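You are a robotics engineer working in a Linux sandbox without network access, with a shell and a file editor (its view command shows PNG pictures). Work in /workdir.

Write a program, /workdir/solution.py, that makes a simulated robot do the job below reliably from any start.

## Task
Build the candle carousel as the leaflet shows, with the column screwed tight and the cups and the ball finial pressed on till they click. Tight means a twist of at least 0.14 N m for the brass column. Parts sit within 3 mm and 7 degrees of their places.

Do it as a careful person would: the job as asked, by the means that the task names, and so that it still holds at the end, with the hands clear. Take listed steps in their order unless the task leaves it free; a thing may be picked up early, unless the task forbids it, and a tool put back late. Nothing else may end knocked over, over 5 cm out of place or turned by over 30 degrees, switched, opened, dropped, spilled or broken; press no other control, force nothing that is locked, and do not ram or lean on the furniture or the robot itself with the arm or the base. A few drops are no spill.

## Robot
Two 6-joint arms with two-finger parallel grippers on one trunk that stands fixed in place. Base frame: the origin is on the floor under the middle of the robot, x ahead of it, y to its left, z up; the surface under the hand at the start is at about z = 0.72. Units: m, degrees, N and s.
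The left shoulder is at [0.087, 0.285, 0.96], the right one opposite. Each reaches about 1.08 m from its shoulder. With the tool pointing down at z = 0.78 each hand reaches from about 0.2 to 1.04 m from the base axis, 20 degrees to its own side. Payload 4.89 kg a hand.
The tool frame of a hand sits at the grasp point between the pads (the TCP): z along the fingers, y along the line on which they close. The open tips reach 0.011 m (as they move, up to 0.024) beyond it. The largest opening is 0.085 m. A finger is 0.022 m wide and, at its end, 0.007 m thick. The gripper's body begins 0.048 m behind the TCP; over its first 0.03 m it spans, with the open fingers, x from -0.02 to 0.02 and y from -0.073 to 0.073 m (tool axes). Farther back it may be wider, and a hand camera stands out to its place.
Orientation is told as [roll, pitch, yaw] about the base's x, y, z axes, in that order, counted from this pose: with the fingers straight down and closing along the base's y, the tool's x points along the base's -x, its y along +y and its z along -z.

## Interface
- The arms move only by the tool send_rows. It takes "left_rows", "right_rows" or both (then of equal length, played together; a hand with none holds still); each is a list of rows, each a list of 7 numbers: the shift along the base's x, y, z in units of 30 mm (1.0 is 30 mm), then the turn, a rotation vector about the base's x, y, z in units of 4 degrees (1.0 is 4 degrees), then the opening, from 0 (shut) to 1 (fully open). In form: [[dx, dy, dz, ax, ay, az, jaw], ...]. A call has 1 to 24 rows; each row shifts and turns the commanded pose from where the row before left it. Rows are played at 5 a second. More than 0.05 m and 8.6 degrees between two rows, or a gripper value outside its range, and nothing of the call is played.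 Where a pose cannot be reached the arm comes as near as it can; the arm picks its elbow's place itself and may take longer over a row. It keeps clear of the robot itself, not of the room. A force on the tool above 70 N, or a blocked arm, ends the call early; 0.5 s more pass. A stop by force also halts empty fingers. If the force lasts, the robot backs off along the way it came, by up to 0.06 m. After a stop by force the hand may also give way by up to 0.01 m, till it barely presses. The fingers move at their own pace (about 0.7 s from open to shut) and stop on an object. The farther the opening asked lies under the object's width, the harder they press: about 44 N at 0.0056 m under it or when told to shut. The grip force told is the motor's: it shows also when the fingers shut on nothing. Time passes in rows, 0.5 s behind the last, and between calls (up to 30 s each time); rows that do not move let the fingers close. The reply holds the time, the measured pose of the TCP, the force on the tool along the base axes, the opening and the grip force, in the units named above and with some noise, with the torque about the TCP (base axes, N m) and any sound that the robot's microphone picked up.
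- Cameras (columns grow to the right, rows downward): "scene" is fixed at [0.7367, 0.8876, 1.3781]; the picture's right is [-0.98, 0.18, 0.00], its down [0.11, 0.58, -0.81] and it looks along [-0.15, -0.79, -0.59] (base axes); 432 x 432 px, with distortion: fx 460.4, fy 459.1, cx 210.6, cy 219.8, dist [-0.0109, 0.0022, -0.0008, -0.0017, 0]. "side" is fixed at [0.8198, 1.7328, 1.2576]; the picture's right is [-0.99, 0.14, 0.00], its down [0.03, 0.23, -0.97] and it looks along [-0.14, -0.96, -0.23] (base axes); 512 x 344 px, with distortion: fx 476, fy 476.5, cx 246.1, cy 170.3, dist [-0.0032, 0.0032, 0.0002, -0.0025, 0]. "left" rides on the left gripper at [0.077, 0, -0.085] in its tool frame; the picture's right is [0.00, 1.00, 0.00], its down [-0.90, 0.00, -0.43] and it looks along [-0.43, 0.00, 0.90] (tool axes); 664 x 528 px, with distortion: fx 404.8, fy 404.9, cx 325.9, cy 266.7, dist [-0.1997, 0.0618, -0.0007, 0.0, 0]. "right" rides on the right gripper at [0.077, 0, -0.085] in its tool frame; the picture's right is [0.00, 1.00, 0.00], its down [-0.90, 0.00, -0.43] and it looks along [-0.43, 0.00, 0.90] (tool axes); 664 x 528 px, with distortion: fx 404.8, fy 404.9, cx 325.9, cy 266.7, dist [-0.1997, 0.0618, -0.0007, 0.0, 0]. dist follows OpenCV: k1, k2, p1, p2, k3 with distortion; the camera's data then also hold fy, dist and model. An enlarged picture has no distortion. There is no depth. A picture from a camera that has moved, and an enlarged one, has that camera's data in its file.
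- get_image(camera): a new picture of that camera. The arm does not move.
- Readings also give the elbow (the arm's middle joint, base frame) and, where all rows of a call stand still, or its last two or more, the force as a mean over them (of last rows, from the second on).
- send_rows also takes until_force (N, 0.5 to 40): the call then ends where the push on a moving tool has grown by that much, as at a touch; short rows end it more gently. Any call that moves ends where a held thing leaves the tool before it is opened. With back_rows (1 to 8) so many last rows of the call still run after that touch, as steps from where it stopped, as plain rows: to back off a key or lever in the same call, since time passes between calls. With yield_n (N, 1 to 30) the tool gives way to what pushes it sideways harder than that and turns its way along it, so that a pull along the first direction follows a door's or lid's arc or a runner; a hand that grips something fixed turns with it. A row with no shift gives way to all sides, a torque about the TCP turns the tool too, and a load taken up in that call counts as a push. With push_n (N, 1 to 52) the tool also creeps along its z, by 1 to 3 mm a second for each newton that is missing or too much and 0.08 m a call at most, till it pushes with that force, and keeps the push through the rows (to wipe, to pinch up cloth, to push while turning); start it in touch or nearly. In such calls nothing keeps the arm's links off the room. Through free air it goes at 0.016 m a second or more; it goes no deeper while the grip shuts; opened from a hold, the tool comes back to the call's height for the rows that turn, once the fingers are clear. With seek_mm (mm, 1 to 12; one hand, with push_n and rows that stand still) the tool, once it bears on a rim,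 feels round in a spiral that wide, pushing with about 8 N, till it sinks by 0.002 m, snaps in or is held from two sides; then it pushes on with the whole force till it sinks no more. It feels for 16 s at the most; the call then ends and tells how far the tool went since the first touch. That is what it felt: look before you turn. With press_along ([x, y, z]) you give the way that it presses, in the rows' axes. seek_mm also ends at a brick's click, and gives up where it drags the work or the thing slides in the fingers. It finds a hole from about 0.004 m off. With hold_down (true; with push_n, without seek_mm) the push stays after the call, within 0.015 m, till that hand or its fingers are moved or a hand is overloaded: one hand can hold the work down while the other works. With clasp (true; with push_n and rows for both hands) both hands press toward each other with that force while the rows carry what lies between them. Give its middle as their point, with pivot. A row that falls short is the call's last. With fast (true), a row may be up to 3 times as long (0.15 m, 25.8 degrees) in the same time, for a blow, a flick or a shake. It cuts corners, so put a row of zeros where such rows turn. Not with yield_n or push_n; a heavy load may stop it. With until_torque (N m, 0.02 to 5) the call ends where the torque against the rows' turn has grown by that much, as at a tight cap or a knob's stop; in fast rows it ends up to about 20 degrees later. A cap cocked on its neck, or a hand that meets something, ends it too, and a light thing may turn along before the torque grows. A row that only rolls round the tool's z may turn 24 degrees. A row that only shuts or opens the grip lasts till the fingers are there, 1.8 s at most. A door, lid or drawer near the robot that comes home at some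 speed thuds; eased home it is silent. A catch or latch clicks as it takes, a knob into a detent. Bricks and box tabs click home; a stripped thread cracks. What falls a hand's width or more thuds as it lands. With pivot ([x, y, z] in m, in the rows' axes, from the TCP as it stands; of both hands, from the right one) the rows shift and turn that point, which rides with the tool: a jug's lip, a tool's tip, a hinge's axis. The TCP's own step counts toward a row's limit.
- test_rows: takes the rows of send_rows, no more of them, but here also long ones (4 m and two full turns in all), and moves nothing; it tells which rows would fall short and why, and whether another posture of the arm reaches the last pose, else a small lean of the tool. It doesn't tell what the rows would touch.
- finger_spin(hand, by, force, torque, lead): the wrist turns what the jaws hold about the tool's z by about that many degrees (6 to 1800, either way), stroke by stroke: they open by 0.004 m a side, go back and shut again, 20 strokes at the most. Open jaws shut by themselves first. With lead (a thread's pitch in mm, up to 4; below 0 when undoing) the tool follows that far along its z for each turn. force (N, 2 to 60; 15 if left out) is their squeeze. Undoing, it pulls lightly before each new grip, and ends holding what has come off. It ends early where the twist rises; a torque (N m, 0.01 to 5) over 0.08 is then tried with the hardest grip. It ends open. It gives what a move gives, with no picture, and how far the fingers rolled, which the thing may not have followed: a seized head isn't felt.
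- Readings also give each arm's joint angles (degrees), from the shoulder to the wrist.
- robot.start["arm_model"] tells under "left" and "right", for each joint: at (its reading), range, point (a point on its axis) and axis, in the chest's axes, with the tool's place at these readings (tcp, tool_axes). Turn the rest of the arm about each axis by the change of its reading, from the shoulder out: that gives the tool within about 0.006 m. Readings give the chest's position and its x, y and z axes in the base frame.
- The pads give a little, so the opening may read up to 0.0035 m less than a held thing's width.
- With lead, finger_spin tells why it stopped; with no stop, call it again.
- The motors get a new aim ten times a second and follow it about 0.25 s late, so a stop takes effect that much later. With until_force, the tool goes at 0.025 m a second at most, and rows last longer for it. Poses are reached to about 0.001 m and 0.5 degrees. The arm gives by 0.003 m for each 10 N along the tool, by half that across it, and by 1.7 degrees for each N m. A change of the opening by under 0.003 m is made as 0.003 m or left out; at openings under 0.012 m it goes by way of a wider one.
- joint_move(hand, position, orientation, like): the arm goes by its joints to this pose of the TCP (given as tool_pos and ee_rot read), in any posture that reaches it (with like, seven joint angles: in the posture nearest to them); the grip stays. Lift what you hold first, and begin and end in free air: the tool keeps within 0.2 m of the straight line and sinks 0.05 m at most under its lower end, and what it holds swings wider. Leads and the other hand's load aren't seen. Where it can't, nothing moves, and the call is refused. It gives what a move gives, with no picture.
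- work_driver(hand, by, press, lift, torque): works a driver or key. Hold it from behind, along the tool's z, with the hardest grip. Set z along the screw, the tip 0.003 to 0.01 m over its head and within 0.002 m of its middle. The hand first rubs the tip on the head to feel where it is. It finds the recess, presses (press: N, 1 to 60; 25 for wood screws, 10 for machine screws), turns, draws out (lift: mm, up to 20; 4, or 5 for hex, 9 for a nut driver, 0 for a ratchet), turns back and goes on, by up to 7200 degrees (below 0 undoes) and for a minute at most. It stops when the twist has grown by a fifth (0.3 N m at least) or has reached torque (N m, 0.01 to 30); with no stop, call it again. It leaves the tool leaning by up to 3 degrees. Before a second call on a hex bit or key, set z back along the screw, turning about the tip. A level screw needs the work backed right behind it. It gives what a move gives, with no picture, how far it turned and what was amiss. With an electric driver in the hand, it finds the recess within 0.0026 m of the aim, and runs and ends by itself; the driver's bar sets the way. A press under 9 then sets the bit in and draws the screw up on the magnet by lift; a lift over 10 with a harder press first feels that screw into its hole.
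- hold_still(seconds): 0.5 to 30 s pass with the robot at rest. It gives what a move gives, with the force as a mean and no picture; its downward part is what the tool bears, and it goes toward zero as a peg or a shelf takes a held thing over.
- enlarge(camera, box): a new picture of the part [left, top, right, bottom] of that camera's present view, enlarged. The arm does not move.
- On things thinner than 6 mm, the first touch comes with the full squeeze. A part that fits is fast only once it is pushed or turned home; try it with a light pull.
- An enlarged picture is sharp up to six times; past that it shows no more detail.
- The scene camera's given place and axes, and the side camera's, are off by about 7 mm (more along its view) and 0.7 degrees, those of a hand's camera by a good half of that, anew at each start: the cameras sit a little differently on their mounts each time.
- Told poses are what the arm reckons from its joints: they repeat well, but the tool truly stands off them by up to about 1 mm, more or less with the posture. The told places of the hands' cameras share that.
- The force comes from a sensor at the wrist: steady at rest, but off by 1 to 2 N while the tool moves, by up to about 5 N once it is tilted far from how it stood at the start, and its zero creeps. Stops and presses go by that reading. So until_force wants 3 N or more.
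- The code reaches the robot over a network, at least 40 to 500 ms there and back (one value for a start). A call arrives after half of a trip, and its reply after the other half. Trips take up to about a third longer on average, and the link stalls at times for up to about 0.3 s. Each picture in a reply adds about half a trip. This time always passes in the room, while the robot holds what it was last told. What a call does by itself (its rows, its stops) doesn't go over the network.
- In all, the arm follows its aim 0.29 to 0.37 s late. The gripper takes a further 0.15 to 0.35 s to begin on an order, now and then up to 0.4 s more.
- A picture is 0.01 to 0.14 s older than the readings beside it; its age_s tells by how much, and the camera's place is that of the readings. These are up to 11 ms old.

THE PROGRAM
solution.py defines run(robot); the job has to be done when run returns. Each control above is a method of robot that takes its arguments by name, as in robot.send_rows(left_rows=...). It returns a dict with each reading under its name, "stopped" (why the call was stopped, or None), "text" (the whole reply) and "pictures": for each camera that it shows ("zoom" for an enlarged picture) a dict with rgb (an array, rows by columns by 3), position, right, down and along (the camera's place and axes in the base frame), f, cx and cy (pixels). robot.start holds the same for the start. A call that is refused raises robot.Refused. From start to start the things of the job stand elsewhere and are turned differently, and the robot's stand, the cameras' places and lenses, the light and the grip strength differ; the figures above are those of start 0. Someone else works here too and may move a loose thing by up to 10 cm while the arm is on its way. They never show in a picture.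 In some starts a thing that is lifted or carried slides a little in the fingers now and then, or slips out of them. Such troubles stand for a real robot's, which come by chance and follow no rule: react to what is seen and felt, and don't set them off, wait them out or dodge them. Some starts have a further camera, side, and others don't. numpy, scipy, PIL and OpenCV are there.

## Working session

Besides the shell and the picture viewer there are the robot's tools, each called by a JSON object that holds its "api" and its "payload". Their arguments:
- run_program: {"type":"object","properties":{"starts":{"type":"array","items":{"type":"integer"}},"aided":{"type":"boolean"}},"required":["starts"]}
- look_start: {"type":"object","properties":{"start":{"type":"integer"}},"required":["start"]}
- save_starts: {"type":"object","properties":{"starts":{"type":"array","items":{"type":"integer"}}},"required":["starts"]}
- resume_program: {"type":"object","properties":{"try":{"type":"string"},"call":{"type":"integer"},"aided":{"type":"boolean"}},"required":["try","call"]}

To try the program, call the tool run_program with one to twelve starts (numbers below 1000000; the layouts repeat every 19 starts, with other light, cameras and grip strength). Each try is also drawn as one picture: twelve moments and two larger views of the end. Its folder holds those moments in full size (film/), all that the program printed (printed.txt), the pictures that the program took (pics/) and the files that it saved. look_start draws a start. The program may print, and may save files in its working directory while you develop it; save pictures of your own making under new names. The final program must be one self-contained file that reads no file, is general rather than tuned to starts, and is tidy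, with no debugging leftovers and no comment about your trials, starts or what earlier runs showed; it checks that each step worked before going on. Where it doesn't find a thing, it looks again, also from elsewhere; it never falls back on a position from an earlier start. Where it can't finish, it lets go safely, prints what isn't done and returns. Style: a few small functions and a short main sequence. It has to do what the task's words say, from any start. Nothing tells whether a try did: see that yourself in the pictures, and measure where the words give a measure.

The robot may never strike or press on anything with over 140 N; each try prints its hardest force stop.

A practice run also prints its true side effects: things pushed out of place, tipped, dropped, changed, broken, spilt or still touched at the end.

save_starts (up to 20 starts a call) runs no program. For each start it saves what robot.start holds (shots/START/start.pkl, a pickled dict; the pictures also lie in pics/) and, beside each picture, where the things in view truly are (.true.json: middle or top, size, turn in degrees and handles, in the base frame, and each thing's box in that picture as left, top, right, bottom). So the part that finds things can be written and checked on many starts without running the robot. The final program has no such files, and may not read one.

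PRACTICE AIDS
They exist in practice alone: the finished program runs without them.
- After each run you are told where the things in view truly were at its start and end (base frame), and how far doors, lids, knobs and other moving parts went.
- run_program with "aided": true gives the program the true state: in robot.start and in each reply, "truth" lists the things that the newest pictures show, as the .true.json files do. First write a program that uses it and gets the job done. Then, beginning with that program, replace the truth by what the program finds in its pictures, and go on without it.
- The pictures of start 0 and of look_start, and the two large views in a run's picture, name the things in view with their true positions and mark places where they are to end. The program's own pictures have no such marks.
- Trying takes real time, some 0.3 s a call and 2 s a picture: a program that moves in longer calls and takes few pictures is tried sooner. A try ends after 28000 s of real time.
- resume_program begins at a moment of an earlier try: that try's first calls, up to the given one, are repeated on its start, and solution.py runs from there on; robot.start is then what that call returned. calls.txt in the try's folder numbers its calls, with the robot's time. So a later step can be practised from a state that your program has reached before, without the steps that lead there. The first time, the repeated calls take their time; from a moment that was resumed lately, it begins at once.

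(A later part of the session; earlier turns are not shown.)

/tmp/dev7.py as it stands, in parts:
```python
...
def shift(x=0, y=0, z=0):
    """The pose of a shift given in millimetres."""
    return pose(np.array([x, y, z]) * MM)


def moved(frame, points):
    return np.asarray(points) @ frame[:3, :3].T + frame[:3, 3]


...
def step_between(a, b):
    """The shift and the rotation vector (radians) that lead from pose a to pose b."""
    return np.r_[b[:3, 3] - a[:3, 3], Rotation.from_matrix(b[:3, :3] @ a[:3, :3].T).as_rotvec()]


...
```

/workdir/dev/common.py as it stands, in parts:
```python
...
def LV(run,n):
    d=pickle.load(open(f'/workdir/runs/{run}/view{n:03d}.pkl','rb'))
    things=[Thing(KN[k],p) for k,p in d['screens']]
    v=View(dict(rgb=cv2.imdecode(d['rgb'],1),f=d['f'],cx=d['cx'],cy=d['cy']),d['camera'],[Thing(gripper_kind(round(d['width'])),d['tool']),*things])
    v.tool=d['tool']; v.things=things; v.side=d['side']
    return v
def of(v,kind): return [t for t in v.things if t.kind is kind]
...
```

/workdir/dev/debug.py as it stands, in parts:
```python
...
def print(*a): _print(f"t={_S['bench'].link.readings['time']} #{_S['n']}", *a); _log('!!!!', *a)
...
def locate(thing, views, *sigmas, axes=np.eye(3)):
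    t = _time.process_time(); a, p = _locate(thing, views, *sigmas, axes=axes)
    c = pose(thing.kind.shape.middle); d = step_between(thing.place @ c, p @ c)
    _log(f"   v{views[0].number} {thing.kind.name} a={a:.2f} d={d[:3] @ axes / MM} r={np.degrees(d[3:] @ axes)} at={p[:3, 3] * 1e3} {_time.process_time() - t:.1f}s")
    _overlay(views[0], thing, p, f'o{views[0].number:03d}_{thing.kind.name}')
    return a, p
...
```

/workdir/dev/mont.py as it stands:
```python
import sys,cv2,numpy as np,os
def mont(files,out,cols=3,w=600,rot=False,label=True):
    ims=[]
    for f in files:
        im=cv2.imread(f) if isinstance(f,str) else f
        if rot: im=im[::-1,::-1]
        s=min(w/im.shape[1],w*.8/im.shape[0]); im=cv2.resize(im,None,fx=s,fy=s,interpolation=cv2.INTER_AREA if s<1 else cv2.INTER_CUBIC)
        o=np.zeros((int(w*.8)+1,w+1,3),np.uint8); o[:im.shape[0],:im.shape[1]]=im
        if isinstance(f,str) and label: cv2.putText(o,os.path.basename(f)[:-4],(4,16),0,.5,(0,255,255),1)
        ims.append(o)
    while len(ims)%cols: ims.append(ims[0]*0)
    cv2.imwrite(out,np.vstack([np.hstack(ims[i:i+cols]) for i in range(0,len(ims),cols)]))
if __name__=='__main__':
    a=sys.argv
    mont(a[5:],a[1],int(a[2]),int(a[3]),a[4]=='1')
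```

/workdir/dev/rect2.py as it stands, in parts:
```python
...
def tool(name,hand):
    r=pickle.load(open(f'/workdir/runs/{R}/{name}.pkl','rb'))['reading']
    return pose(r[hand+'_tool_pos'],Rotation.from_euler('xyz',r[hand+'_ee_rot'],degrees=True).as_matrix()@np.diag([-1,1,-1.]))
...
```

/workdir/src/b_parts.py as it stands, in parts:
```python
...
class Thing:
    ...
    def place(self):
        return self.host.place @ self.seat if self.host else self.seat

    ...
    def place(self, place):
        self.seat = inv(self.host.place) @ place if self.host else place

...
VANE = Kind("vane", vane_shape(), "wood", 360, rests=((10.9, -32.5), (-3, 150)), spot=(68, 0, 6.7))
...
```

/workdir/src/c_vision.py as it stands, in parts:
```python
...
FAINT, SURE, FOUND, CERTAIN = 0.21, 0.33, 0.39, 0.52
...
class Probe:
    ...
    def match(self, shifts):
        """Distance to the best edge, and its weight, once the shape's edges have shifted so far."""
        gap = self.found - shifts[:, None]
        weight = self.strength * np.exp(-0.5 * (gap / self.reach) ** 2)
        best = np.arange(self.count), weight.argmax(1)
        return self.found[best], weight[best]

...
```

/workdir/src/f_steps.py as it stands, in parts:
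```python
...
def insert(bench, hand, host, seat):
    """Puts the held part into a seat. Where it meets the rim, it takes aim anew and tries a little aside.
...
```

```bash
cd /workdir && sed -n 284,356p runs/045_start138/log.txt | cut -c1-175; ls runs/045_start138/state*; sed -n 1,60p src/c_vision.py | grep -n "retakes" ; grep -n "retakes" src/*.py
```

```text
   v116 vane a=0.56 d=[-0.55  0.12 -0.88] r=[ 2.33 -0.44 -0.4 ] at=[ 683.53 -106.13  894.14] 0.2s
== vane call 455 t=791.9 cpu=84
  pick vane cost 94 right at [ 522.95 -352.1   731.39] part tilt 32 doubt 2 tool tilt 6 hold tilt 0 lean 30 cpu=86
   v117 vane a=0.56 d=[0.08 0.54 0.46] r=[0.53 0.45 0.11] at=[ 485.18 -408.44  733.01] 0.0s
    #460 t=807.6 {'until_force': 6} p=[0.4971, -0.3867, 0.7601] F=[0.1, 0.7, 1.0] Tz=0.01 w=0.014  
   v120 vane a=0.48 d=[-2.5   0.14 -0.45] r=[-0.15  0.01  0.11] at=[675.67 -89.37 929.91] 0.6s
   v121 hub a=0.49 d=[1.32 1.05 0.  ] r=[-0.   -0.    0.03] at=[686.27 -95.87 875.06] 1.3s
    #472 t=827.0 {'until_force': 6} p=[0.6623, -0.0779, 0.9419] F=[-0.1, 0.4, 0.6] Tz=0.01 w=0.0016  
    #473 t=828.5 {'until_force': 6} p=[0.6626, -0.0777, 0.9378] F=[-0.4, 0.4, 0.6] Tz=0.0 w=0.0016  
    #474 t=830.5 {'until_force': 6} p=[0.6629, -0.0775, 0.932] F=[0.3, -0.1, 0.9] Tz=0.0 w=0.0016  row 7 (right hand): touch
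    #475 t=832.2 {'push_n': 10} p=[0.6629, -0.0772, 0.9316] F=[-1.7, 0.0, 8.8] Tz=-0.01 w=0.0016  
  rim, left [0.41 0.17 9.1 ] calls 6
!!!! rim vane -3.7
   v124 vane a=0.37 d=[-0.17 -0.05 -0.01] r=[-0.03 -0.01 -0.14] at=[678.77 -89.07 933.24] 0.4s
   v125 hub a=0.50 d=[-0.12 -0.01  0.  ] r=[-0.  -0.  -0.3] at=[686.14 -95.88 875.06] 1.2s
    #486 t=843.7 {'until_force': 6} p=[0.6623, -0.0776, 0.9389] F=[-0.2, 0.2, 0.6] Tz=0.01 w=0.0016  
    #487 t=845.0 {'until_force': 6} p=[0.6633, -0.0779, 0.9337] F=[-0.4, 0.7, 0.2] Tz=0.01 w=0.0016  
    #488 t=846.5 {'until_force': 6} p=[0.6628, -0.0782, 0.9314] F=[-0.1, 0.2, 1.0] Tz=0.03 w=0.0016  row 4 (right hand): touch
    #489 t=848.2 {'push_n': 10} p=[0.6627, -0.0778, 0.931] F=[-1.9, 0.3, 10.6] Tz=0.0 w=0.0016  
  rim, left [-0.12 -0.24 12.  ] calls 6
!!!! rim vane -0.6
   v128 vane a=0.43 d=[ 1.06 -0.    2.79] r=[ 0.01 -0.58 -0.  ] at=[679.66 -91.62 927.82] 0.4s
   v129 hub a=0.49 d=[ 0.32 -0.21  0.  ] r=[-0.   -0.    0.08] at=[686.46 -96.09 875.07] 1.4s
    #500 t=859.6 {'until_force': 6} p=[0.6628, -0.0772, 0.9407] F=[-0.2, 0.0, 0.4] Tz=0.01 w=0.0016  
    #501 t=860.9 {'until_force': 6} p=[0.6624, -0.0783, 0.937] F=[-0.3, 0.3, 0.5] Tz=0.01 w=0.0016  
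    #502 t=862.8 {'until_force': 6} p=[0.6625, -0.0781, 0.9307] F=[-0.1, 0.3, 1.2] Tz=0.02 w=0.0016  row 7 (right hand): touch
    #503 t=864.6 {'push_n': 10} p=[0.6623, -0.0776, 0.9298] F=[-2.8, 0.1, 9.4] Tz=0.0 w=0.0016  
  rim, left [-0.15  0.12  8.44] calls 6
!!!! rim vane -4.3
   v132 vane a=0.42 d=[0.69 0.02 2.5 ] r=[ 0.01 -0.62  0.17] at=[680.75 -91.38 929.46] 0.4s
   v133 hub a=0.50 d=[-0.1  -0.14  0.  ] r=[-0.   -0.   -0.03] at=[686.36 -96.23 875.07] 1.4s
    #514 t=876.1 {'until_force': 6} p=[0.66, -0.0766, 0.9393] F=[0.6, 0.1, 0.3] Tz=0.01 w=0.0016  
    #515 t=877.4 {'until_force': 6} p=[0.6601, -0.0758, 0.9365] F=[-0.7, -0.3, 3.2] Tz=0.0 w=0.0016  
    #516 t=878.7 {'until_force': 6} p=[0.6603, -0.0756, 0.9364] F=[0.3, 0.1, 1.6] Tz=0.0 w=0.0016  row 3 (right hand): touch
    #517 t=880.4 {'push_n': 10} p=[0.6605, -0.0752, 0.9364] F=[-1.3, -0.3, 10.7] Tz=-0.02 w=0.0016  
  rim, left [ 0.06  0.43 16.44] calls 5
!!!! rim vane 3.8
   v136 vane a=0.43 d=[0.09 0.05 0.01] r=[-0.09  0.   -0.09] at=[678.91 -89.55 923.88] 0.4s
   v137 hub a=0.51 d=[ 0.1  -0.11  0.  ] r=[ 0.    0.   -1.11] at=[686.46 -96.34 875.08] 1.2s
    #527 t=890.5 {'until_force': 6} p=[0.6602, -0.0773, 0.9433] F=[-0.3, -0.2, 0.3] Tz=0.01 w=0.0016  
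    #528 t=891.9 {'until_force': 6} p=[0.6615, -0.0768, 0.9391] F=[-0.1, 0.4, 0.4] Tz=0.02 w=0.0016  
    #529 t=893.4 {'until_force': 6} p=[0.6605, -0.0764, 0.9364] F=[0.2, 0.3, 1.0] Tz=0.01 w=0.0016  row 5 (right hand): touch
    #530 t=895.1 {'push_n': 10} p=[0.6607, -0.0765, 0.9363] F=[-2.2, 2.1, 10.4] Tz=0.0 w=0.0016  
  rim, left [ 0.07  0.7  12.49] calls 5
!!!! rim vane -0.1
   v140 vane a=0.48 d=[-1.73  0.12 -0.34] r=[-0.   -4.13 -0.02] at=[676.39 -90.02 925.48] 0.4s
   v141 hub a=0.51 d=[-0.22 -0.15  0.  ] r=[-0.   -0.    0.82] at=[686.24 -96.49 875.08] 1.4s
    #540 t=905.6 {'until_force': 6} p=[0.6619, -0.0756, 0.9447] F=[-0.1, 0.7, 0.6] Tz=0.0 w=0.0016  
    #541 t=906.9 {'until_force': 6} p=[0.6619, -0.0757, 0.9399] F=[0.2, 0.7, 0.6] Tz=0.02 w=0.0016  
    #542 t=908.5 {'until_force': 6} p=[0.6618, -0.0757, 0.9356] F=[0.0, 0.7, 2.0] Tz=0.01 w=0.0016  row 6 (right hand): touch
    #543 t=910.2 {'push_n': 10} p=[0.6618, -0.0754, 0.9355] F=[-0.9, 0.9, 8.9] Tz=-0.02 w=0.0016  
  rim, left [ 0.46 -0.13 10.36] calls 7
!!!! rim vane -2.3
   v144 vane a=0.46 d=[0.37 0.   1.08] r=[ 0.12 -0.07 -0.13] at=[680.39 -90.07 932.  ] 0.4s
   v145 hub a=0.49 d=[0.2  0.08 0.  ] r=[-0.   -0.    0.03] at=[686.44 -96.4  875.08] 1.3s
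    #555 t=922.6 {'until_force': 6} p=[0.662, -0.0773, 0.9439] F=[-0.3, 0.2, 0.5] Tz=0.01 w=0.0016  
    #556 t=924.0 {'until_force': 6} p=[0.6622, -0.0775, 0.9389] F=[-0.5, 0.6, 0.9] Tz=0.0 w=0.0016  
    #557 t=925.5 {'until_force': 6} p=[0.6623, -0.0773, 0.9359] F=[-0.5, 0.8, 1.6] Tz=0.02 w=0.0016  row 5 (right hand): touch
    #558 t=927.2 {'push_n': 10} p=[0.6623, -0.077, 0.9357] F=[-1.2, 0.3, 8.8] Tz=-0.01 w=0.0016  
  rim, left [ 0.25 -0.14 11.92] calls 6
!!!! rim vane -0.9
   v148 vane a=0.50 d=[-0.14  0.04 -0.  ] r=[ 0.03 -0.07  0.1 ] at=[680.62 -91.84 929.74] 0.4s
   v149 hub a=0.50 d=[-0.12  0.16  0.  ] r=[-0.   -0.    0.01] at=[686.32 -96.24 875.09] 1.2s
    #569 t=938.6 {'until_force': 6} p=[0.6582, -0.075, 0.9434] F=[0.1, 0.9, 0.7] Tz=0.0 w=0.0016  
    #570 t=939.9 {'until_force': 6} p=[0.6597, -0.0743, 0.9379] F=[-0.6, 0.8, 0.7] Tz=0.01 w=0.0016  
    #571 t=942.7 {'until_force': 6} p=[0.6592, -0.0749, 0.9226] F=[1.0, 0.1, 1.4] Tz=0.0 w=0.0016  row 11 (right hand): touch
  inserted, left [ 0.18 -0.28 -0.54] calls 3
   v150 vane a=0.53 d=[-0.65  0.39  0.06] r=[-0.32 -0.04 -0.04] at=[678.21 -90.09 893.33] 0.0s
== finial call 574 t=945.5 cpu=101
  pick finial cost 130 left at [807.97 187.46 731.  ] part tilt 82 doubt 0.3 tool tilt 44 hold tilt 40 lean 0 cpu=113
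   v151 finial a=0.70 d=[-0.87 -1.39 -0.41] r=[-0.23  0.17 -0.98] at=[821.23 205.15 727.04] 0.0s
    #579 t=972.1 {'until_force': 6} p=[0.7986, 0.1836, 0.7504] F=[2.7, 0.1, 1.7] Tz=0.13 w=0.03  
   v154 finial a=0.64 d=[-0.36  0.    0.17] r=[-0.   -0.06  0.  ] at=[843.55  78.47 762.57] 0.0s
runs/045_start138/state0034.pkl
runs/045_start138/state0054.pkl
runs/045_start138/state0116.pkl
runs/045_start138/state0136.pkl
runs/045_start138/state0147.pkl
runs/045_start138/state0168.pkl
runs/045_start138/state0180.pkl
runs/045_start138/state0201.pkl
runs/045_start138/state0212.pkl
runs/045_start138/state0234.pkl
runs/045_start138/state0244.pkl
runs/045_start138/state0264.pkl
runs/045_start138/state0284.pkl
runs/045_start138/state0304.pkl
runs/045_start138/state0324.pkl
runs/045_start138/state0344.pkl
runs/045_start138/state0364.pkl
runs/045_start138/state0389.pkl
runs/045_start138/state0409.pkl
runs/045_start138/state0430.pkl
runs/045_start138/state0455.pkl
runs/045_start138/state0574.pkl
runs/045_start138/state0593.pkl
runs/045_start138/state0613.pkl
runs/045_start138/state0622.pkl
runs/045_start138/state0627.pkl
29:        self.hand, self.blurs, self.retakes = hand, {}, []
src/c_vision.py:29:        self.hand, self.blurs, self.retakes = hand, {}, []
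src/c_vision.py:102:        changes = [shot.changes(bands, 0.9 * stride) for shot in (view, *view.retakes)]
src/c_vision.py:103:        change = np.median(changes, axis=0) if view.retakes else changes[0]
src/f_steps.py:160:    views[-1].retakes = views[:-1]
```

```bash
cd /workdir && cat dev/common.py && sed -n 1,143p src/c_vision.py
```

```text
import sys,pickle,glob,os
sys.path.insert(0,'/workdir/dev')
for _f in sorted(glob.glob('/workdir/src/*.py')): exec(compile(open(_f).read(),_f,'exec'))
from ortho0 import L,frame
from mont import mont
np.set_printoptions(precision=3,suppress=True,linewidth=170)
def overlay(view,things,k=1.,step=2):
    im=cv2.resize(view.rgb[...,::-1],None,fx=k,fy=k,interpolation=cv2.INTER_CUBIC)
    for t in things:
        for p in view.edges(t,t.place)[1][::step]:
            cv2.circle(im,tuple(((p+.5)*k*16-8).astype(int)),14,(255,255,0),-1,cv2.LINE_AA,4)
    return im
KN={k.name:k for k in (*KIT,BASE,VANE_TRAY,PARTS_TRAY,LEAFLET,BUMP)}
def LV(run,n):
    d=pickle.load(open(f'/workdir/runs/{run}/view{n:03d}.pkl','rb'))
    things=[Thing(KN[k],p) for k,p in d['screens']]
    v=View(dict(rgb=cv2.imdecode(d['rgb'],1),f=d['f'],cx=d['cx'],cy=d['cy']),d['camera'],[Thing(gripper_kind(round(d['width'])),d['tool']),*things])
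    v.tool=d['tool']; v.things=things; v.side=d['side']
    return v
def of(v,kind): return [t for t in v.things if t.kind is kind]
def desc(p): return np.r_[p[:3,3]*1e3, heading(p[:3,0]), angle(p[:3,2],Z)].round(2)
class FakeBench(Bench):
    def __init__(self,run,state=None):
        state=state or sorted(glob.glob(f'/workdir/runs/{run}/state*.pkl'))[0]
        s=pickle.load(open(state if '/' in str(state) else f'/workdir/runs/{run}/state{state:04d}.pkl','rb'))
        self.frame=s['frame']; self.s=s
        self.things=[Thing(KN[d[0]],d[1]) for d in s['things']]
        for t,d in zip(self.things,s['things']): t.host,t.doubt,t.fast=None if d[2] is None else self.things[d[2]],d[3],d[4]
        self.base=self.all(BASE)[0]
        self.hands=[]
        for side,d in zip(HANDS,s['hands']):
            h=Hand.__new__(Hand); h.side=side; h.arm=Arm(side,np.array([0,0,.96])); h.held=None
            h.mount,h.mount_error,h.opening,h.lens,h.picture_size=d
            h.link=type('L',(),{})(); h.link.readings={side+'_joint angles':list(np.insert(PARKED,2,0))}
            self.hands.append(h)
        self.active=self.hands[s['active']]
def sweep_views(run,b,ns,correct=True):
    views=[LV(run,n) for n in ns]
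    for v in views:
        if correct: v.camera=v.camera@b.hands[HANDS.index(v.side)].mount_error
        v.screens[1:]=b.things
    return views
def surveys(run):
    """(first view number of the sweep, state call before it) for every survey in a run's log."""
    import re
    out=[]; last=None; call=None
    L=open(f'/workdir/runs/{run}/log.txt').read().split('\n'); trouble=False
    for l in L:
        m=re.match(r'== .* call (\d+)',l)
        if m and os.path.exists(f'/workdir/runs/{run}/state{int(m[1]):04d}.pkl'): call=int(m[1])
        if l.startswith('!!!! Trouble'): trouble=True
        m=re.match(r'   v(\d+) (base|hub)',l)
        if m and trouble and call: out.append((int(m[1])-5,call)); trouble=False
    return out


# ---------------------------------------------------------------- fitting shapes to pictures

# Scores of agreement: for a hint of a thing, for one where it is expected, for one that is searched for,
# and beyond doubt.
FAINT, SURE, FOUND, CERTAIN = 0.21, 0.33, 0.39, 0.52


def camera_of(picture):
    axes = np.column_stack([picture["right"], picture["down"], picture["along"]])
    return pose(picture["position"], Rotation.from_matrix(axes).as_matrix())


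def lens_of(picture):
    matrix = [[picture["f"], 0, picture["cx"]], [0, picture.get("fy", picture["f"]), picture["cy"]], [0, 0, 1]]
    return np.array(matrix), np.array(picture.get("dist", np.zeros(5)), float)


class View:
    """An undistorted picture with the camera's pose. Screens are the things that may hide others in it.
    Retakes show the same held part before other backgrounds; only edges that most of them have count."""

    def __init__(self, picture, camera, screens=(), hand=None):
        self.rgb, self.camera, self.screens = cv2.undistort(picture["rgb"], *lens_of(picture)), camera, list(screens)
        self.f, self.centre = picture["f"], np.array([picture["cx"], picture["cy"]])
        self.size = np.array(self.rgb.shape[1::-1])
        self.lab = cv2.cvtColor(self.rgb.astype(np.float32) / 255, cv2.COLOR_RGB2Lab)
        self.hand, self.blurs, self.retakes = hand, {}, []

    @property
    def eye(self):
        return self.camera[:3, 3]

    def smooth(self, blur):
        if blur not in self.blurs:
            self.blurs[blur] = cv2.GaussianBlur(self.lab, (0, 0), blur)
        return self.blurs[blur]

    def changes(self, bands, blur):
        """How much the colour changes along bands of pixels; a band is the mean of lines that lie side by side."""
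        profile = np.mean([cv2.remap(self.smooth(blur), lines.astype(np.float32), None, cv2.INTER_LINEAR,
                                     borderMode=cv2.BORDER_REPLICATE) for lines in bands], axis=0)
        return norm(profile[:, 2:] - profile[:, :-2], axis=2)

    def project(self, points):
        local = (np.asarray(points) - self.eye) @ self.camera[:3, :3]
        depth = np.maximum(local[..., 2], 1e-3)
        return local[..., :2] / depth[..., None] * self.f + self.centre, depth

    def rays(self, pixels):
        flat = (np.asarray(pixels) - self.centre) / self.f
        return np.concatenate([flat, np.ones_like(flat[..., :1])], -1) @ self.camera[:3, :3].T

    def on_level(self, pixels, height):
        rays = self.rays(pixels)
        return self.eye + rays * ((height - self.eye[2]) / np.minimum(rays[..., 2:], -1e-3))

    def shows(self, points, owner=None):
        pixels, _ = self.project(points)
        shown = ((pixels > 3) & (pixels < self.size - 4)).all(1)
        for screen in (screen for screen in self.screens if screen is not owner):
            shape, back = screen.kind.shape, inv(screen.place)
            eye, local = moved(back, self.eye), moved(back, points)
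            near = shown & (norm(np.cross(unit(local - eye), shape.middle - eye), axis=1) < shape.radius)
            if near.any():
                shown[near] = ~shape.hides(eye, local[near])
        return shown

    def edges(self, thing, place):
        """The points of a thing's edges that would show: in space, in the picture, and their normals there."""
        shape = thing.kind.shape
        points, along = shape.edges(moved(inv(place), self.eye), min(shape.radius / 40, 1 * MM + shape.radius / 200))
        points, along = moved(place, points), along @ place[:3, :3].T
        shown = self.shows(points, thing)
        points, along = points[shown], along[shown]
        pixels, _ = self.project(points)
        tangents = unit(self.project(points + 0.1 * MM * along)[0] - pixels)
        return points, pixels, tangents[:, ::-1] * (-1, 1)


class Probe:
    """The picture's edges that lie across the edges of a thing at this place, within reach of them."""

    def __init__(self, view, thing, place, reach):
        self.view = view
        self.points, pixels, normals = view.edges(thing, place)
        self.count = len(pixels)
        depth = view.project(self.points)[1]
        self.slope = ((normals @ view.camera[:3, :2].T)
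                      - ((pixels - view.centre) * normals).sum(1)[:, None] / view.f * view.camera[:3, 2])
        scale = view.f / norm(moved(place, thing.kind.shape.middle) - view.eye)
        self.reach = max(reach, 0.7 / scale)
        stride = max(1, min(round(self.reach * scale / 5), 4))
        half = int(np.ceil(2.5 * self.reach * scale / stride)) + 2
        offsets = np.arange(-half, half + 1) * stride
        self.strength = self.found = np.zeros((0, 1))
        if not self.count:
            return
        bands = [(pixels + aside * normals[:, ::-1] * (1, -1))[:, None] + normals[:, None] * offsets[:, None]
                 for aside in (-1.5 * stride, 0, 1.5 * stride)]
        changes = [shot.changes(bands, 0.9 * stride) for shot in (view, *view.retakes)]
        change = np.median(changes, axis=0) if view.retakes else changes[0]
        before, here, after = change[:, :-2], change[:, 1:-1], change[:, 2:]
        peak = (here > before) & (here >= after)
        fine = np.where(peak, (after - before) / np.maximum(4 * here - 2 * before - 2 * after, 1e-6), 0)
        self.found = (offsets[2:-2] + fine * stride) * (depth / view.f)[:, None]
        self.strength = peak * np.maximum(here - 0.8, 0) / (here + 2.5)

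    def match(self, shifts):
        """Distance to the best edge, and its weight, once the shape's edges have shifted so far."""
        gap = self.found - shifts[:, None]
        weight = self.strength * np.exp(-0.5 * (gap / self.reach) ** 2)
        best = np.arange(self.count), weight.argmax(1)
        return self.found[best], weight[best]

    @property
    def support(self):
        return self.match(np.zeros(self.count))[1].sum()

    def by_step(self, about):
        """How the edges shift in the picture with a step (shift, rotation) about a point."""
        return np.hstack([self.slope, np.cross(self.points - about, self.slope)])


def settle(probes, jacobians, stiffness, offset):
    """The step that best lays the probed edges on the picture's, against a spring to the first guess."""
    step = np.zeros(len(offset))
    for _ in range(5):
        left, right = stiffness.copy(), -stiffness @ offset
        for probe, jacobian in zip(probes, jacobians):
            found, weight = probe.match(jacobian @ step)
            weighted = jacobian.T * weight / (3 * probe.reach) ** 2
            left, right = left + weighted @ jacobian, right + weighted @ found
        step = np.linalg.solve(left, right)
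    return step


def spring(sigma, axes=np.eye(3)):
    """The stiffness for three shifts (mm) and three turns (degrees) that are expected along these axes."""
    both = np.kron(np.eye(2), axes)
    return both @ np.diag(1 / np.r_[np.multiply(sigma[:3], MM), np.radians(sigma[3:])] ** 2) @ both.T
```

```bash
cd /workdir && cat > dev/sight.py <<'E'
import sys; sys.path.insert(0,'dev')
from common import *
run=sys.argv[1]
for n in map(int,sys.argv[2:]):
    v=LV(run,n); v.retakes=[LV(run,n-2),LV(run,n-1)]
    part=min(of(v,VANE),key=lambda t:norm(t.place[:3,3]-v.tool[:3,3]))
    p0=part.place.copy(); g0=inv(v.tool)@p0
    print('view',n,'grip',g0[:3,3]*1e3)
    for h in (-4,-2,0,2,4,6,8):
        s=moved(p0,(0.006,0,0))-v.eye
        part.place=shift(*s/s[2]*h)@p0
        a,p=locate(part,[v],(3,.5,.3,.5,4,1),axes=v.tool[:3,:3])
        CERT=CERTAIN
        g=inv(v.tool)@p
        print('  h',h,'a %.3f'%a,'origin',g[:3,3]*1e3,'tip',moved(g,(0.006,0,-.0126))*1e3,'rot',np.degrees(step_between(g0,g)[3:]))
    part.place=p0
E
OMP_NUM_THREADS=1 python dev/sight.py 045_start138 120 124 148
```

```text
view 120 grip [23.    0.   30.08]
  h -4 a 0.517 origin [17.98   0.301 37.919] tip [10.98   0.311 49.992] rot [-0.098 -4.643  0.099]
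  h -2 a 0.516 origin [18.807  0.284 36.162] tip [11.744  0.299 48.198] rot [-0.116 -4.942  0.091]
  h 0 a 0.524 origin [19.633  0.268 34.399] tip [12.508  0.286 46.399] rot [-0.125 -5.233  0.076]
  h 2 a 0.482 origin [21.142  0.231 28.219] tip [15.103  0.257 40.8  ] rot [-0.154 -0.179  0.069]
  h 4 a 0.528 origin [21.278  0.24  30.888] tip [14.027  0.266 42.813] rot [-0.169 -5.836  0.081]
  h 6 a 0.520 origin [22.106  0.23  29.123] tip [14.796  0.26  41.011] rot [-0.181 -6.125  0.074]
  h 8 a 0.440 origin [23.805  0.204 21.751] tip [17.887  0.231 34.39 ] rot [-0.164  0.37   0.092]
view 124 grip [20.501  0.234 25.921]
  h -4 a 0.385 origin [20.591  0.122 30.676] tip [14.399  0.181 43.182] rot [-0.067 -0.886 -0.21 ]
  h -2 a 0.469 origin [21.507  0.072 28.38 ] tip [15.391  0.111 40.924] rot [ 0.003 -0.534 -0.165]
  h 0 a 0.468 origin [22.381  0.053 26.292] tip [16.288  0.09  38.848] rot [ 0.008 -0.43  -0.164]
  h 2 a 0.452 origin [23.198  0.018 24.585] tip [17.028  0.054 37.102] rot [ 0.011 -0.786 -0.161]
  h 4 a 0.444 origin [24.024 -0.005 22.815] tip [17.792  0.031 35.302] rot [ 0.015 -1.064 -0.156]
  h 6 a 0.444 origin [24.885 -0.005 20.843] tip [18.645  0.025 33.326] rot [ 0.032 -1.104 -0.145]
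  h 8 a 0.420 origin [25.846  0.092 18.253] tip [19.759  0.135 30.811] rot [-0.044 -0.4   -0.112]
view 148 grip [20.57   0.186 32.082]
  h -4 a 0.503 origin [18.815  0.362 35.547] tip [11.748  0.4   47.581] rot [-0.011  0.443  0.073]
  h -2 a 0.403 origin [19.599  0.352 33.91 ] tip [12.462  0.394 45.903] rot [-0.02   0.113  0.063]
  h 0 a 0.390 origin [20.389  0.341 32.221] tip [13.194  0.388 44.179] rot [-0.041 -0.167  0.056]
  h 2 a 0.401 origin [21.185  0.329 30.511] tip [13.936  0.381 42.436] rot [-0.055 -0.424  0.046]
  h 4 a 0.410 origin [21.97   0.318 28.877] tip [14.653  0.373 40.761] rot [-0.067 -0.753  0.037]
  h 6 a 0.492 origin [22.768  0.249 27.15 ] tip [15.4    0.274 39.002] rot [ 0.028 -1.     0.115]
  h 8 a 0.463 origin [23.567  0.222 25.443] tip [16.145  0.246 37.261] rot [ 0.03  -1.259  0.115]
```

```bash
cd /workdir && cat > dev/sight2.py <<'E'
import sys,re; sys.path.insert(0,'dev')
from common import *
np.set_printoptions(precision=1)
for f in sorted(glob.glob('runs/04[015]_*/log.txt')):
    run=f.split('/')[1]; L_=open(f).read().split('\n')
    for i,l in enumerate(L_):
        m=re.match(r'  pick vane .* doubt ([\d.]+) .* lean (\d+)',l)
        if not m or int(m[2])<10: continue
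        blk=[]
        for k in L_[i+1:]:
            if k.startswith('=='): break
            blk.append(k)
        vs=[int(re.match(r'   v(\d+)',k)[1]) for k in blk if re.match(r'   v\d+ vane',k)]
        if len(vs)<2 or vs[1]-vs[0]!=3: continue
        res=[k.split('left')[0].strip(' ,')+' '+k.split(']')[0].split()[-1] for k in blk if 'left [' in k]
        n=vs[1]; d=float(m[1]); lean=int(m[2])
        v=LV(run,n); v.retakes=[LV(run,n-2),LV(run,n-1)]
        part=min(of(v,VANE),key=lambda t:norm(t.place[:3,3]-v.tool[:3,3]))
        g0=inv(v.tool)@part.place; out=[]
        for sig in (((.5+d,.4,d,.5,.5+d/2,.8),(3,.5,5,1,4,2)), ((2.5,.4,2,.5,4,.8),(3,.5,5,1,4,2))):
            a,p=locate(part,[v],*sig,axes=v.tool[:3,:3]); g=inv(v.tool)@p
            out.append('a%.2f tip%s p%5.1f'%(a,(moved(g,(0.006,0,-.0126))-moved(g0,(0.006,0,-.0126)))*1e3,np.degrees(step_between(g0,g)[4])))
        print(run[4:],n,'d',d,'lean',lean,' | '.join(out),res,flush=True)
E
OMP_NUM_THREADS=1 python dev/sight2.py
```

```text
start100 114 d 0.3 lean 10 a0.58 tip[-0.9 -0.2 -0.1] p  0.1 | a0.58 tip[-0.9 -0.2 -0.1] p  0.1 ['inserted -0.11']
start100 120 d 2.0 lean 30 a0.50 tip[-3.6  0.4  2.4] p -4.5 | a0.54 tip[-3.7  0.4  2.7] p -4.4 ['rim 10.41', 'rim 9.45', 'inserted 3.09']
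start103 122 d 0.3 lean 20 a0.39 tip[-1.8 -0.4  1.4] p -1.9 | a0.53 tip[-1.8 -0.4  1.3] p -1.9 ['inserted -0.61']
start104 122 d 0.3 lean 10 a0.65 tip[0.  0.1 0.1] p -0.1 | a0.65 tip[0.  0.1 0.1] p -0.2 ['inserted -0.09']
start104 128 d 2.0 lean 30 a0.53 tip[-0.7 -0.  -0.3] p  0.0 | a0.57 tip[-1.6 -0.   1.5] p -2.7 ['inserted 2.71']
start105 132 d 2.0 lean 20 a0.54 tip[-0.  -0.2  0.4] p -0.2 | a0.54 tip[-0.  -0.2  0.4] p -0.3 ['inserted -0.47']
start106 90 d 2.0 lean 10 a0.52 tip[-0.6 -0.7  0.4] p -0.6 | a0.53 tip[-0.5 -0.7  0.2] p -0.6 ['inserted 0.11']
start106 96 d 2.0 lean 10 a0.48 tip[-0.3 -0.4 -0.8] p  0.4 | a0.48 tip[-0.3 -0.4 -0.8] p  0.4 ['inserted 0.08']
start106 120 d 0.3 lean 10 a0.60 tip[0.2 0.1 0.2] p -0.2 | a0.60 tip[0.1 0.1 0.3] p -0.3 ['inserted 0.35']
start108 118 d 0.3 lean 10 a0.42 tip[-1.1  0.3 -0.1] p -0.3 | a0.42 tip[-1.1  0.3 -0.1] p -0.3 ['rim 11.85', 'inserted 0.63']
start110 144 d 0.3 lean 20 a0.58 tip[-1.8  0.3  0.7] p -1.3 | a0.62 tip[-1.8  0.3  0.8] p -1.3 ['inserted -1.34']
start110 150 d 0.3 lean 30 a0.61 tip[-1.4  0.1  0.1] p -0.2 | a0.62 tip[-1.5  0.1  0.1] p -0.6 ['rim 10.67', 'rim 9.2', 'rim 13.38', 'inserted 0.26']
start112 120 d 0.3 lean 10 a0.54 tip[-0.1 -0.2 -0. ] p  0.0 | a0.54 tip[-0.1 -0.2  0. ] p  0.1 ['inserted 0.71']
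start114 120 d 0.3 lean 10 a0.47 tip[0.7 0.3 0.1] p -0.0 | a0.50 tip[ 1.9  0.4 -2.2] p  3.2 ['inserted -0.2']
start114 126 d 1.0 lean 20 a0.51 tip[-1.  -0.2  0.8] p -0.9 | a0.52 tip[-1.1 -0.2  0.8] p -1.1 ['rim 10.7', 'inserted 0.01']
start115 134 d 0.3 lean 20 a0.44 tip[-0.7  0.   0.5] p -0.7 | a0.47 tip[-1.   0.   0.8] p -1.4 ['inserted -1.11']
start116 98 d 2.0 lean 10 a0.55 tip[-0.6  0.1  0.4] p -0.5 | a0.56 tip[-0.6  0.1  0.4] p -0.5 ['rim 11.18', 'inserted 0.4']
start116 126 d 2.0 lean 20 a0.48 tip[-0.8  0.2  0.8] p -0.8 | a0.48 tip[-0.7  0.2  0.6] p -0.9 ['inserted -0.94']
start117 102 d 2.0 lean 30 a0.46 tip[-0.5  0.1 -2.4] p  1.4 | a0.48 tip[-0.   0.1 -2.7] p  2.3 ['inserted 0.86']
start117 126 d 0.3 lean 10 a0.46 tip[ 0.4 -0.1 -0.3] p  0.4 | a0.46 tip[ 0.5 -0.1 -0.4] p  0.9 ['rim 12.56', 'inserted 0.14']
start117 136 d 2.0 lean 10 a0.56 tip[ 0.4 -0.4 -0.1] p  0.3 | a0.56 tip[ 0.4 -0.4 -0.1] p  0.3 ['inserted 0.12']
start129 110 d 1.0 lean 10 a0.44 tip[-1.   0.2 -0.6] p  0.4 | a0.43 tip[-0.9  0.2 -0.7] p  0.5 ['rim 11.83', 'inserted 0.44']
start129 120 d 0.3 lean 20 a0.49 tip[-1.1  0.1  0.8] p -1.3 | a0.54 tip[-1.1  0.1  0.8] p -1.4 ['inserted -0.77']
start129 126 d 2.0 lean 20 a0.36 tip[-2.5 -0.2  2. ] p -2.7 | a0.40 tip[-2.5 -0.1  1.9] p -2.7 ['rim 11.56', 'rim 11.93', 'rim 12.37', 'inserted -0.22']
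start131 120 d 0.3 lean 20 a0.43 tip[-1.4 -0.1 -0.2] p -1.7 | a0.49 tip[-1.4 -0.1 -0.1] p -1.6 ['rim 11.02', 'inserted 0.75']
start132 118 d 0.3 lean 30 a0.50 tip[-1.9  0.3  1.4] p -4.2 | a0.51 tip[-0.8  0.2 -0.8] p  0.5 ['rim 11.74', 'inserted -0.76']
start133 126 d 0.3 lean 20 a0.54 tip[-1.3  0.1  0.8] p -1.5 | a0.54 tip[-1.3  0.1  0.8] p -1.5 ['inserted -0.4']
start134 132 d 0.3 lean 20 a0.45 tip[-1.6 -0.7  0.9] p -1.3 | a0.49 tip[-1.6 -0.7  0.9] p -1.3 ['inserted -2.35']
start137 102 d 2.0 lean 10 a0.61 tip[-0.1 -0.   0.3] p -0.2 | a0.61 tip[-0.1 -0.   0.2] p -0.2 ['inserted -0.23']
start137 130 d 2.0 lean 20 a0.10 tip[0.6 0.  0.3] p -0.1 | a0.11 tip[0.4 0.  0.6] p -0.5 []
start137 150 d 2.0 lean 10 a0.50 tip[ 2.7  0.4 -2.3] p  4.1 | a0.53 tip[ 2.8  0.4 -2.6] p  4.0 ['inserted 2.9']
start137 156 d 2.0 lean 30 a0.57 tip[-3.7 -0.1  3.3] p -5.5 | a0.61 tip[-3.9 -0.   3.7] p -5.4 []
start137 160 d 1.0 lean 10 a0.52 tip[0.5 0.1 0.1] p -0.0 | a0.60 tip[ 1.2  0.1 -1.4] p  2.1 ['inserted 0.08']
start138 114 d 0.3 lean 10 a0.52 tip[-0.6 -0.3 -0.3] p  0.4 | a0.54 tip[-0.6 -0.3 -0.4] p  0.5 ['inserted -0.7']
start138 120 d 2.0 lean 30 a0.48 tip[-2.5  0.3 -0.5] p  0.0 | a0.52 tip[-4.3  0.3  3.4] p -5.3 ['rim 9.1', 'rim 12.', 'rim 8.44', 'rim 16.44', 'rim 12.49', 'rim 10.36', 'rim 11.92', 'inserted -0.54']
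```

```bash
cd /workdir && grep -n "spring(\|axes=" src/*.py | cut -c1-170; cp -r src bak/src_v9b; cat dev/ed.py
```

```text
src/a_geometry.py:30:def pose(place=(0, 0, 0), axes=np.eye(3)):
src/a_geometry.py:37:    return pose(axes=cv2.Rodrigues(np.radians(degrees) * np.asarray(axis, float))[0])
src/b_parts.py:22:        return [shift(z=height) @ self.resting(turn(Y, tip) @ pose(axes=rest[:3, :3]))
src/c_vision.py:139:def spring(sigma, axes=np.eye(3)):
src/c_vision.py:159:    slack = spring((1, 1, 0.02, 0.02, 0.02, 0.02)), (1.2, 0.6) * (len(views) > 1)
src/c_vision.py:164:def locate(thing, views, *sigmas, axes=np.eye(3)):
src/c_vision.py:166:    that pose may be, as for spring(); a later, wider one has to do clearly better."""
src/c_vision.py:176:                place = fit(thing, guess, views, spring(sigma, axes), reaches, thing.place)
src/c_vision.py:185:    stiffness = block_diag(spring((10, 10, 0.05, 0.02, 0.02, 5)), spring((4, 4, 8, 0.5, 0.5, 0.5)),
src/c_vision.py:186:                           *[spring((0.4, 0.4, 0.4, 0.05, 0.05, 0.05))] * len(views))
src/c_vision.py:323:        askew = fit(thing, place, seen, spring(loose), np.geomspace(reach, 0.5, reach + 1))
src/c_vision.py:324:        flat = fit(thing, askew, seen, spring((15, 15, 0.1, 0.2, 0.2, 15)), (1.5, 1, 0.5), place)
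src/d_arm.py:5:DOWN = pose(axes=np.diag([-1.0, 1, -1]))
src/e_bench.py:125:    def confirm(self, thing, views, *sigmas, axes=np.eye(3)):
src/e_bench.py:127:        score, place = locate(thing, views, *sigmas, axes=axes)
src/e_bench.py:229:            thing.place = fit(thing, thing.place, views, spring((10, 10, 0.02, 0.01, 0.01, 3)), (8, 5, 3, 2, 1))
src/f_steps.py:93:    rests = np.array([turn(Z, yaw) @ part.kind.resting(pose(axes=attitude[:3, :3])) for yaw in yaws])
src/f_steps.py:162:    if not bench.confirm(part, views[-1:], *sigmas, axes=hand.pose[:3, :3]):
def sub(p,old,new,n=1):
    p='/workdir/src/'+p+'.py' if '/' not in p else '/workdir/'+p
    s=open(p).read(); assert s.count(old)>=1 and (n==0 or s.count(old)==n),(p,s.count(old),old[:60]); open(p,'w').write(s.replace(old,new))
def between(p,a,b,new):
    p='/workdir/src/'+p+'.py' if '/' not in p else '/workdir/'+p
    s=open(p).read(); i=s.index(a); j=s.index(b,i+1) if b else len(s); open(p,'w').write(s[:i]+new+s[j:])
```

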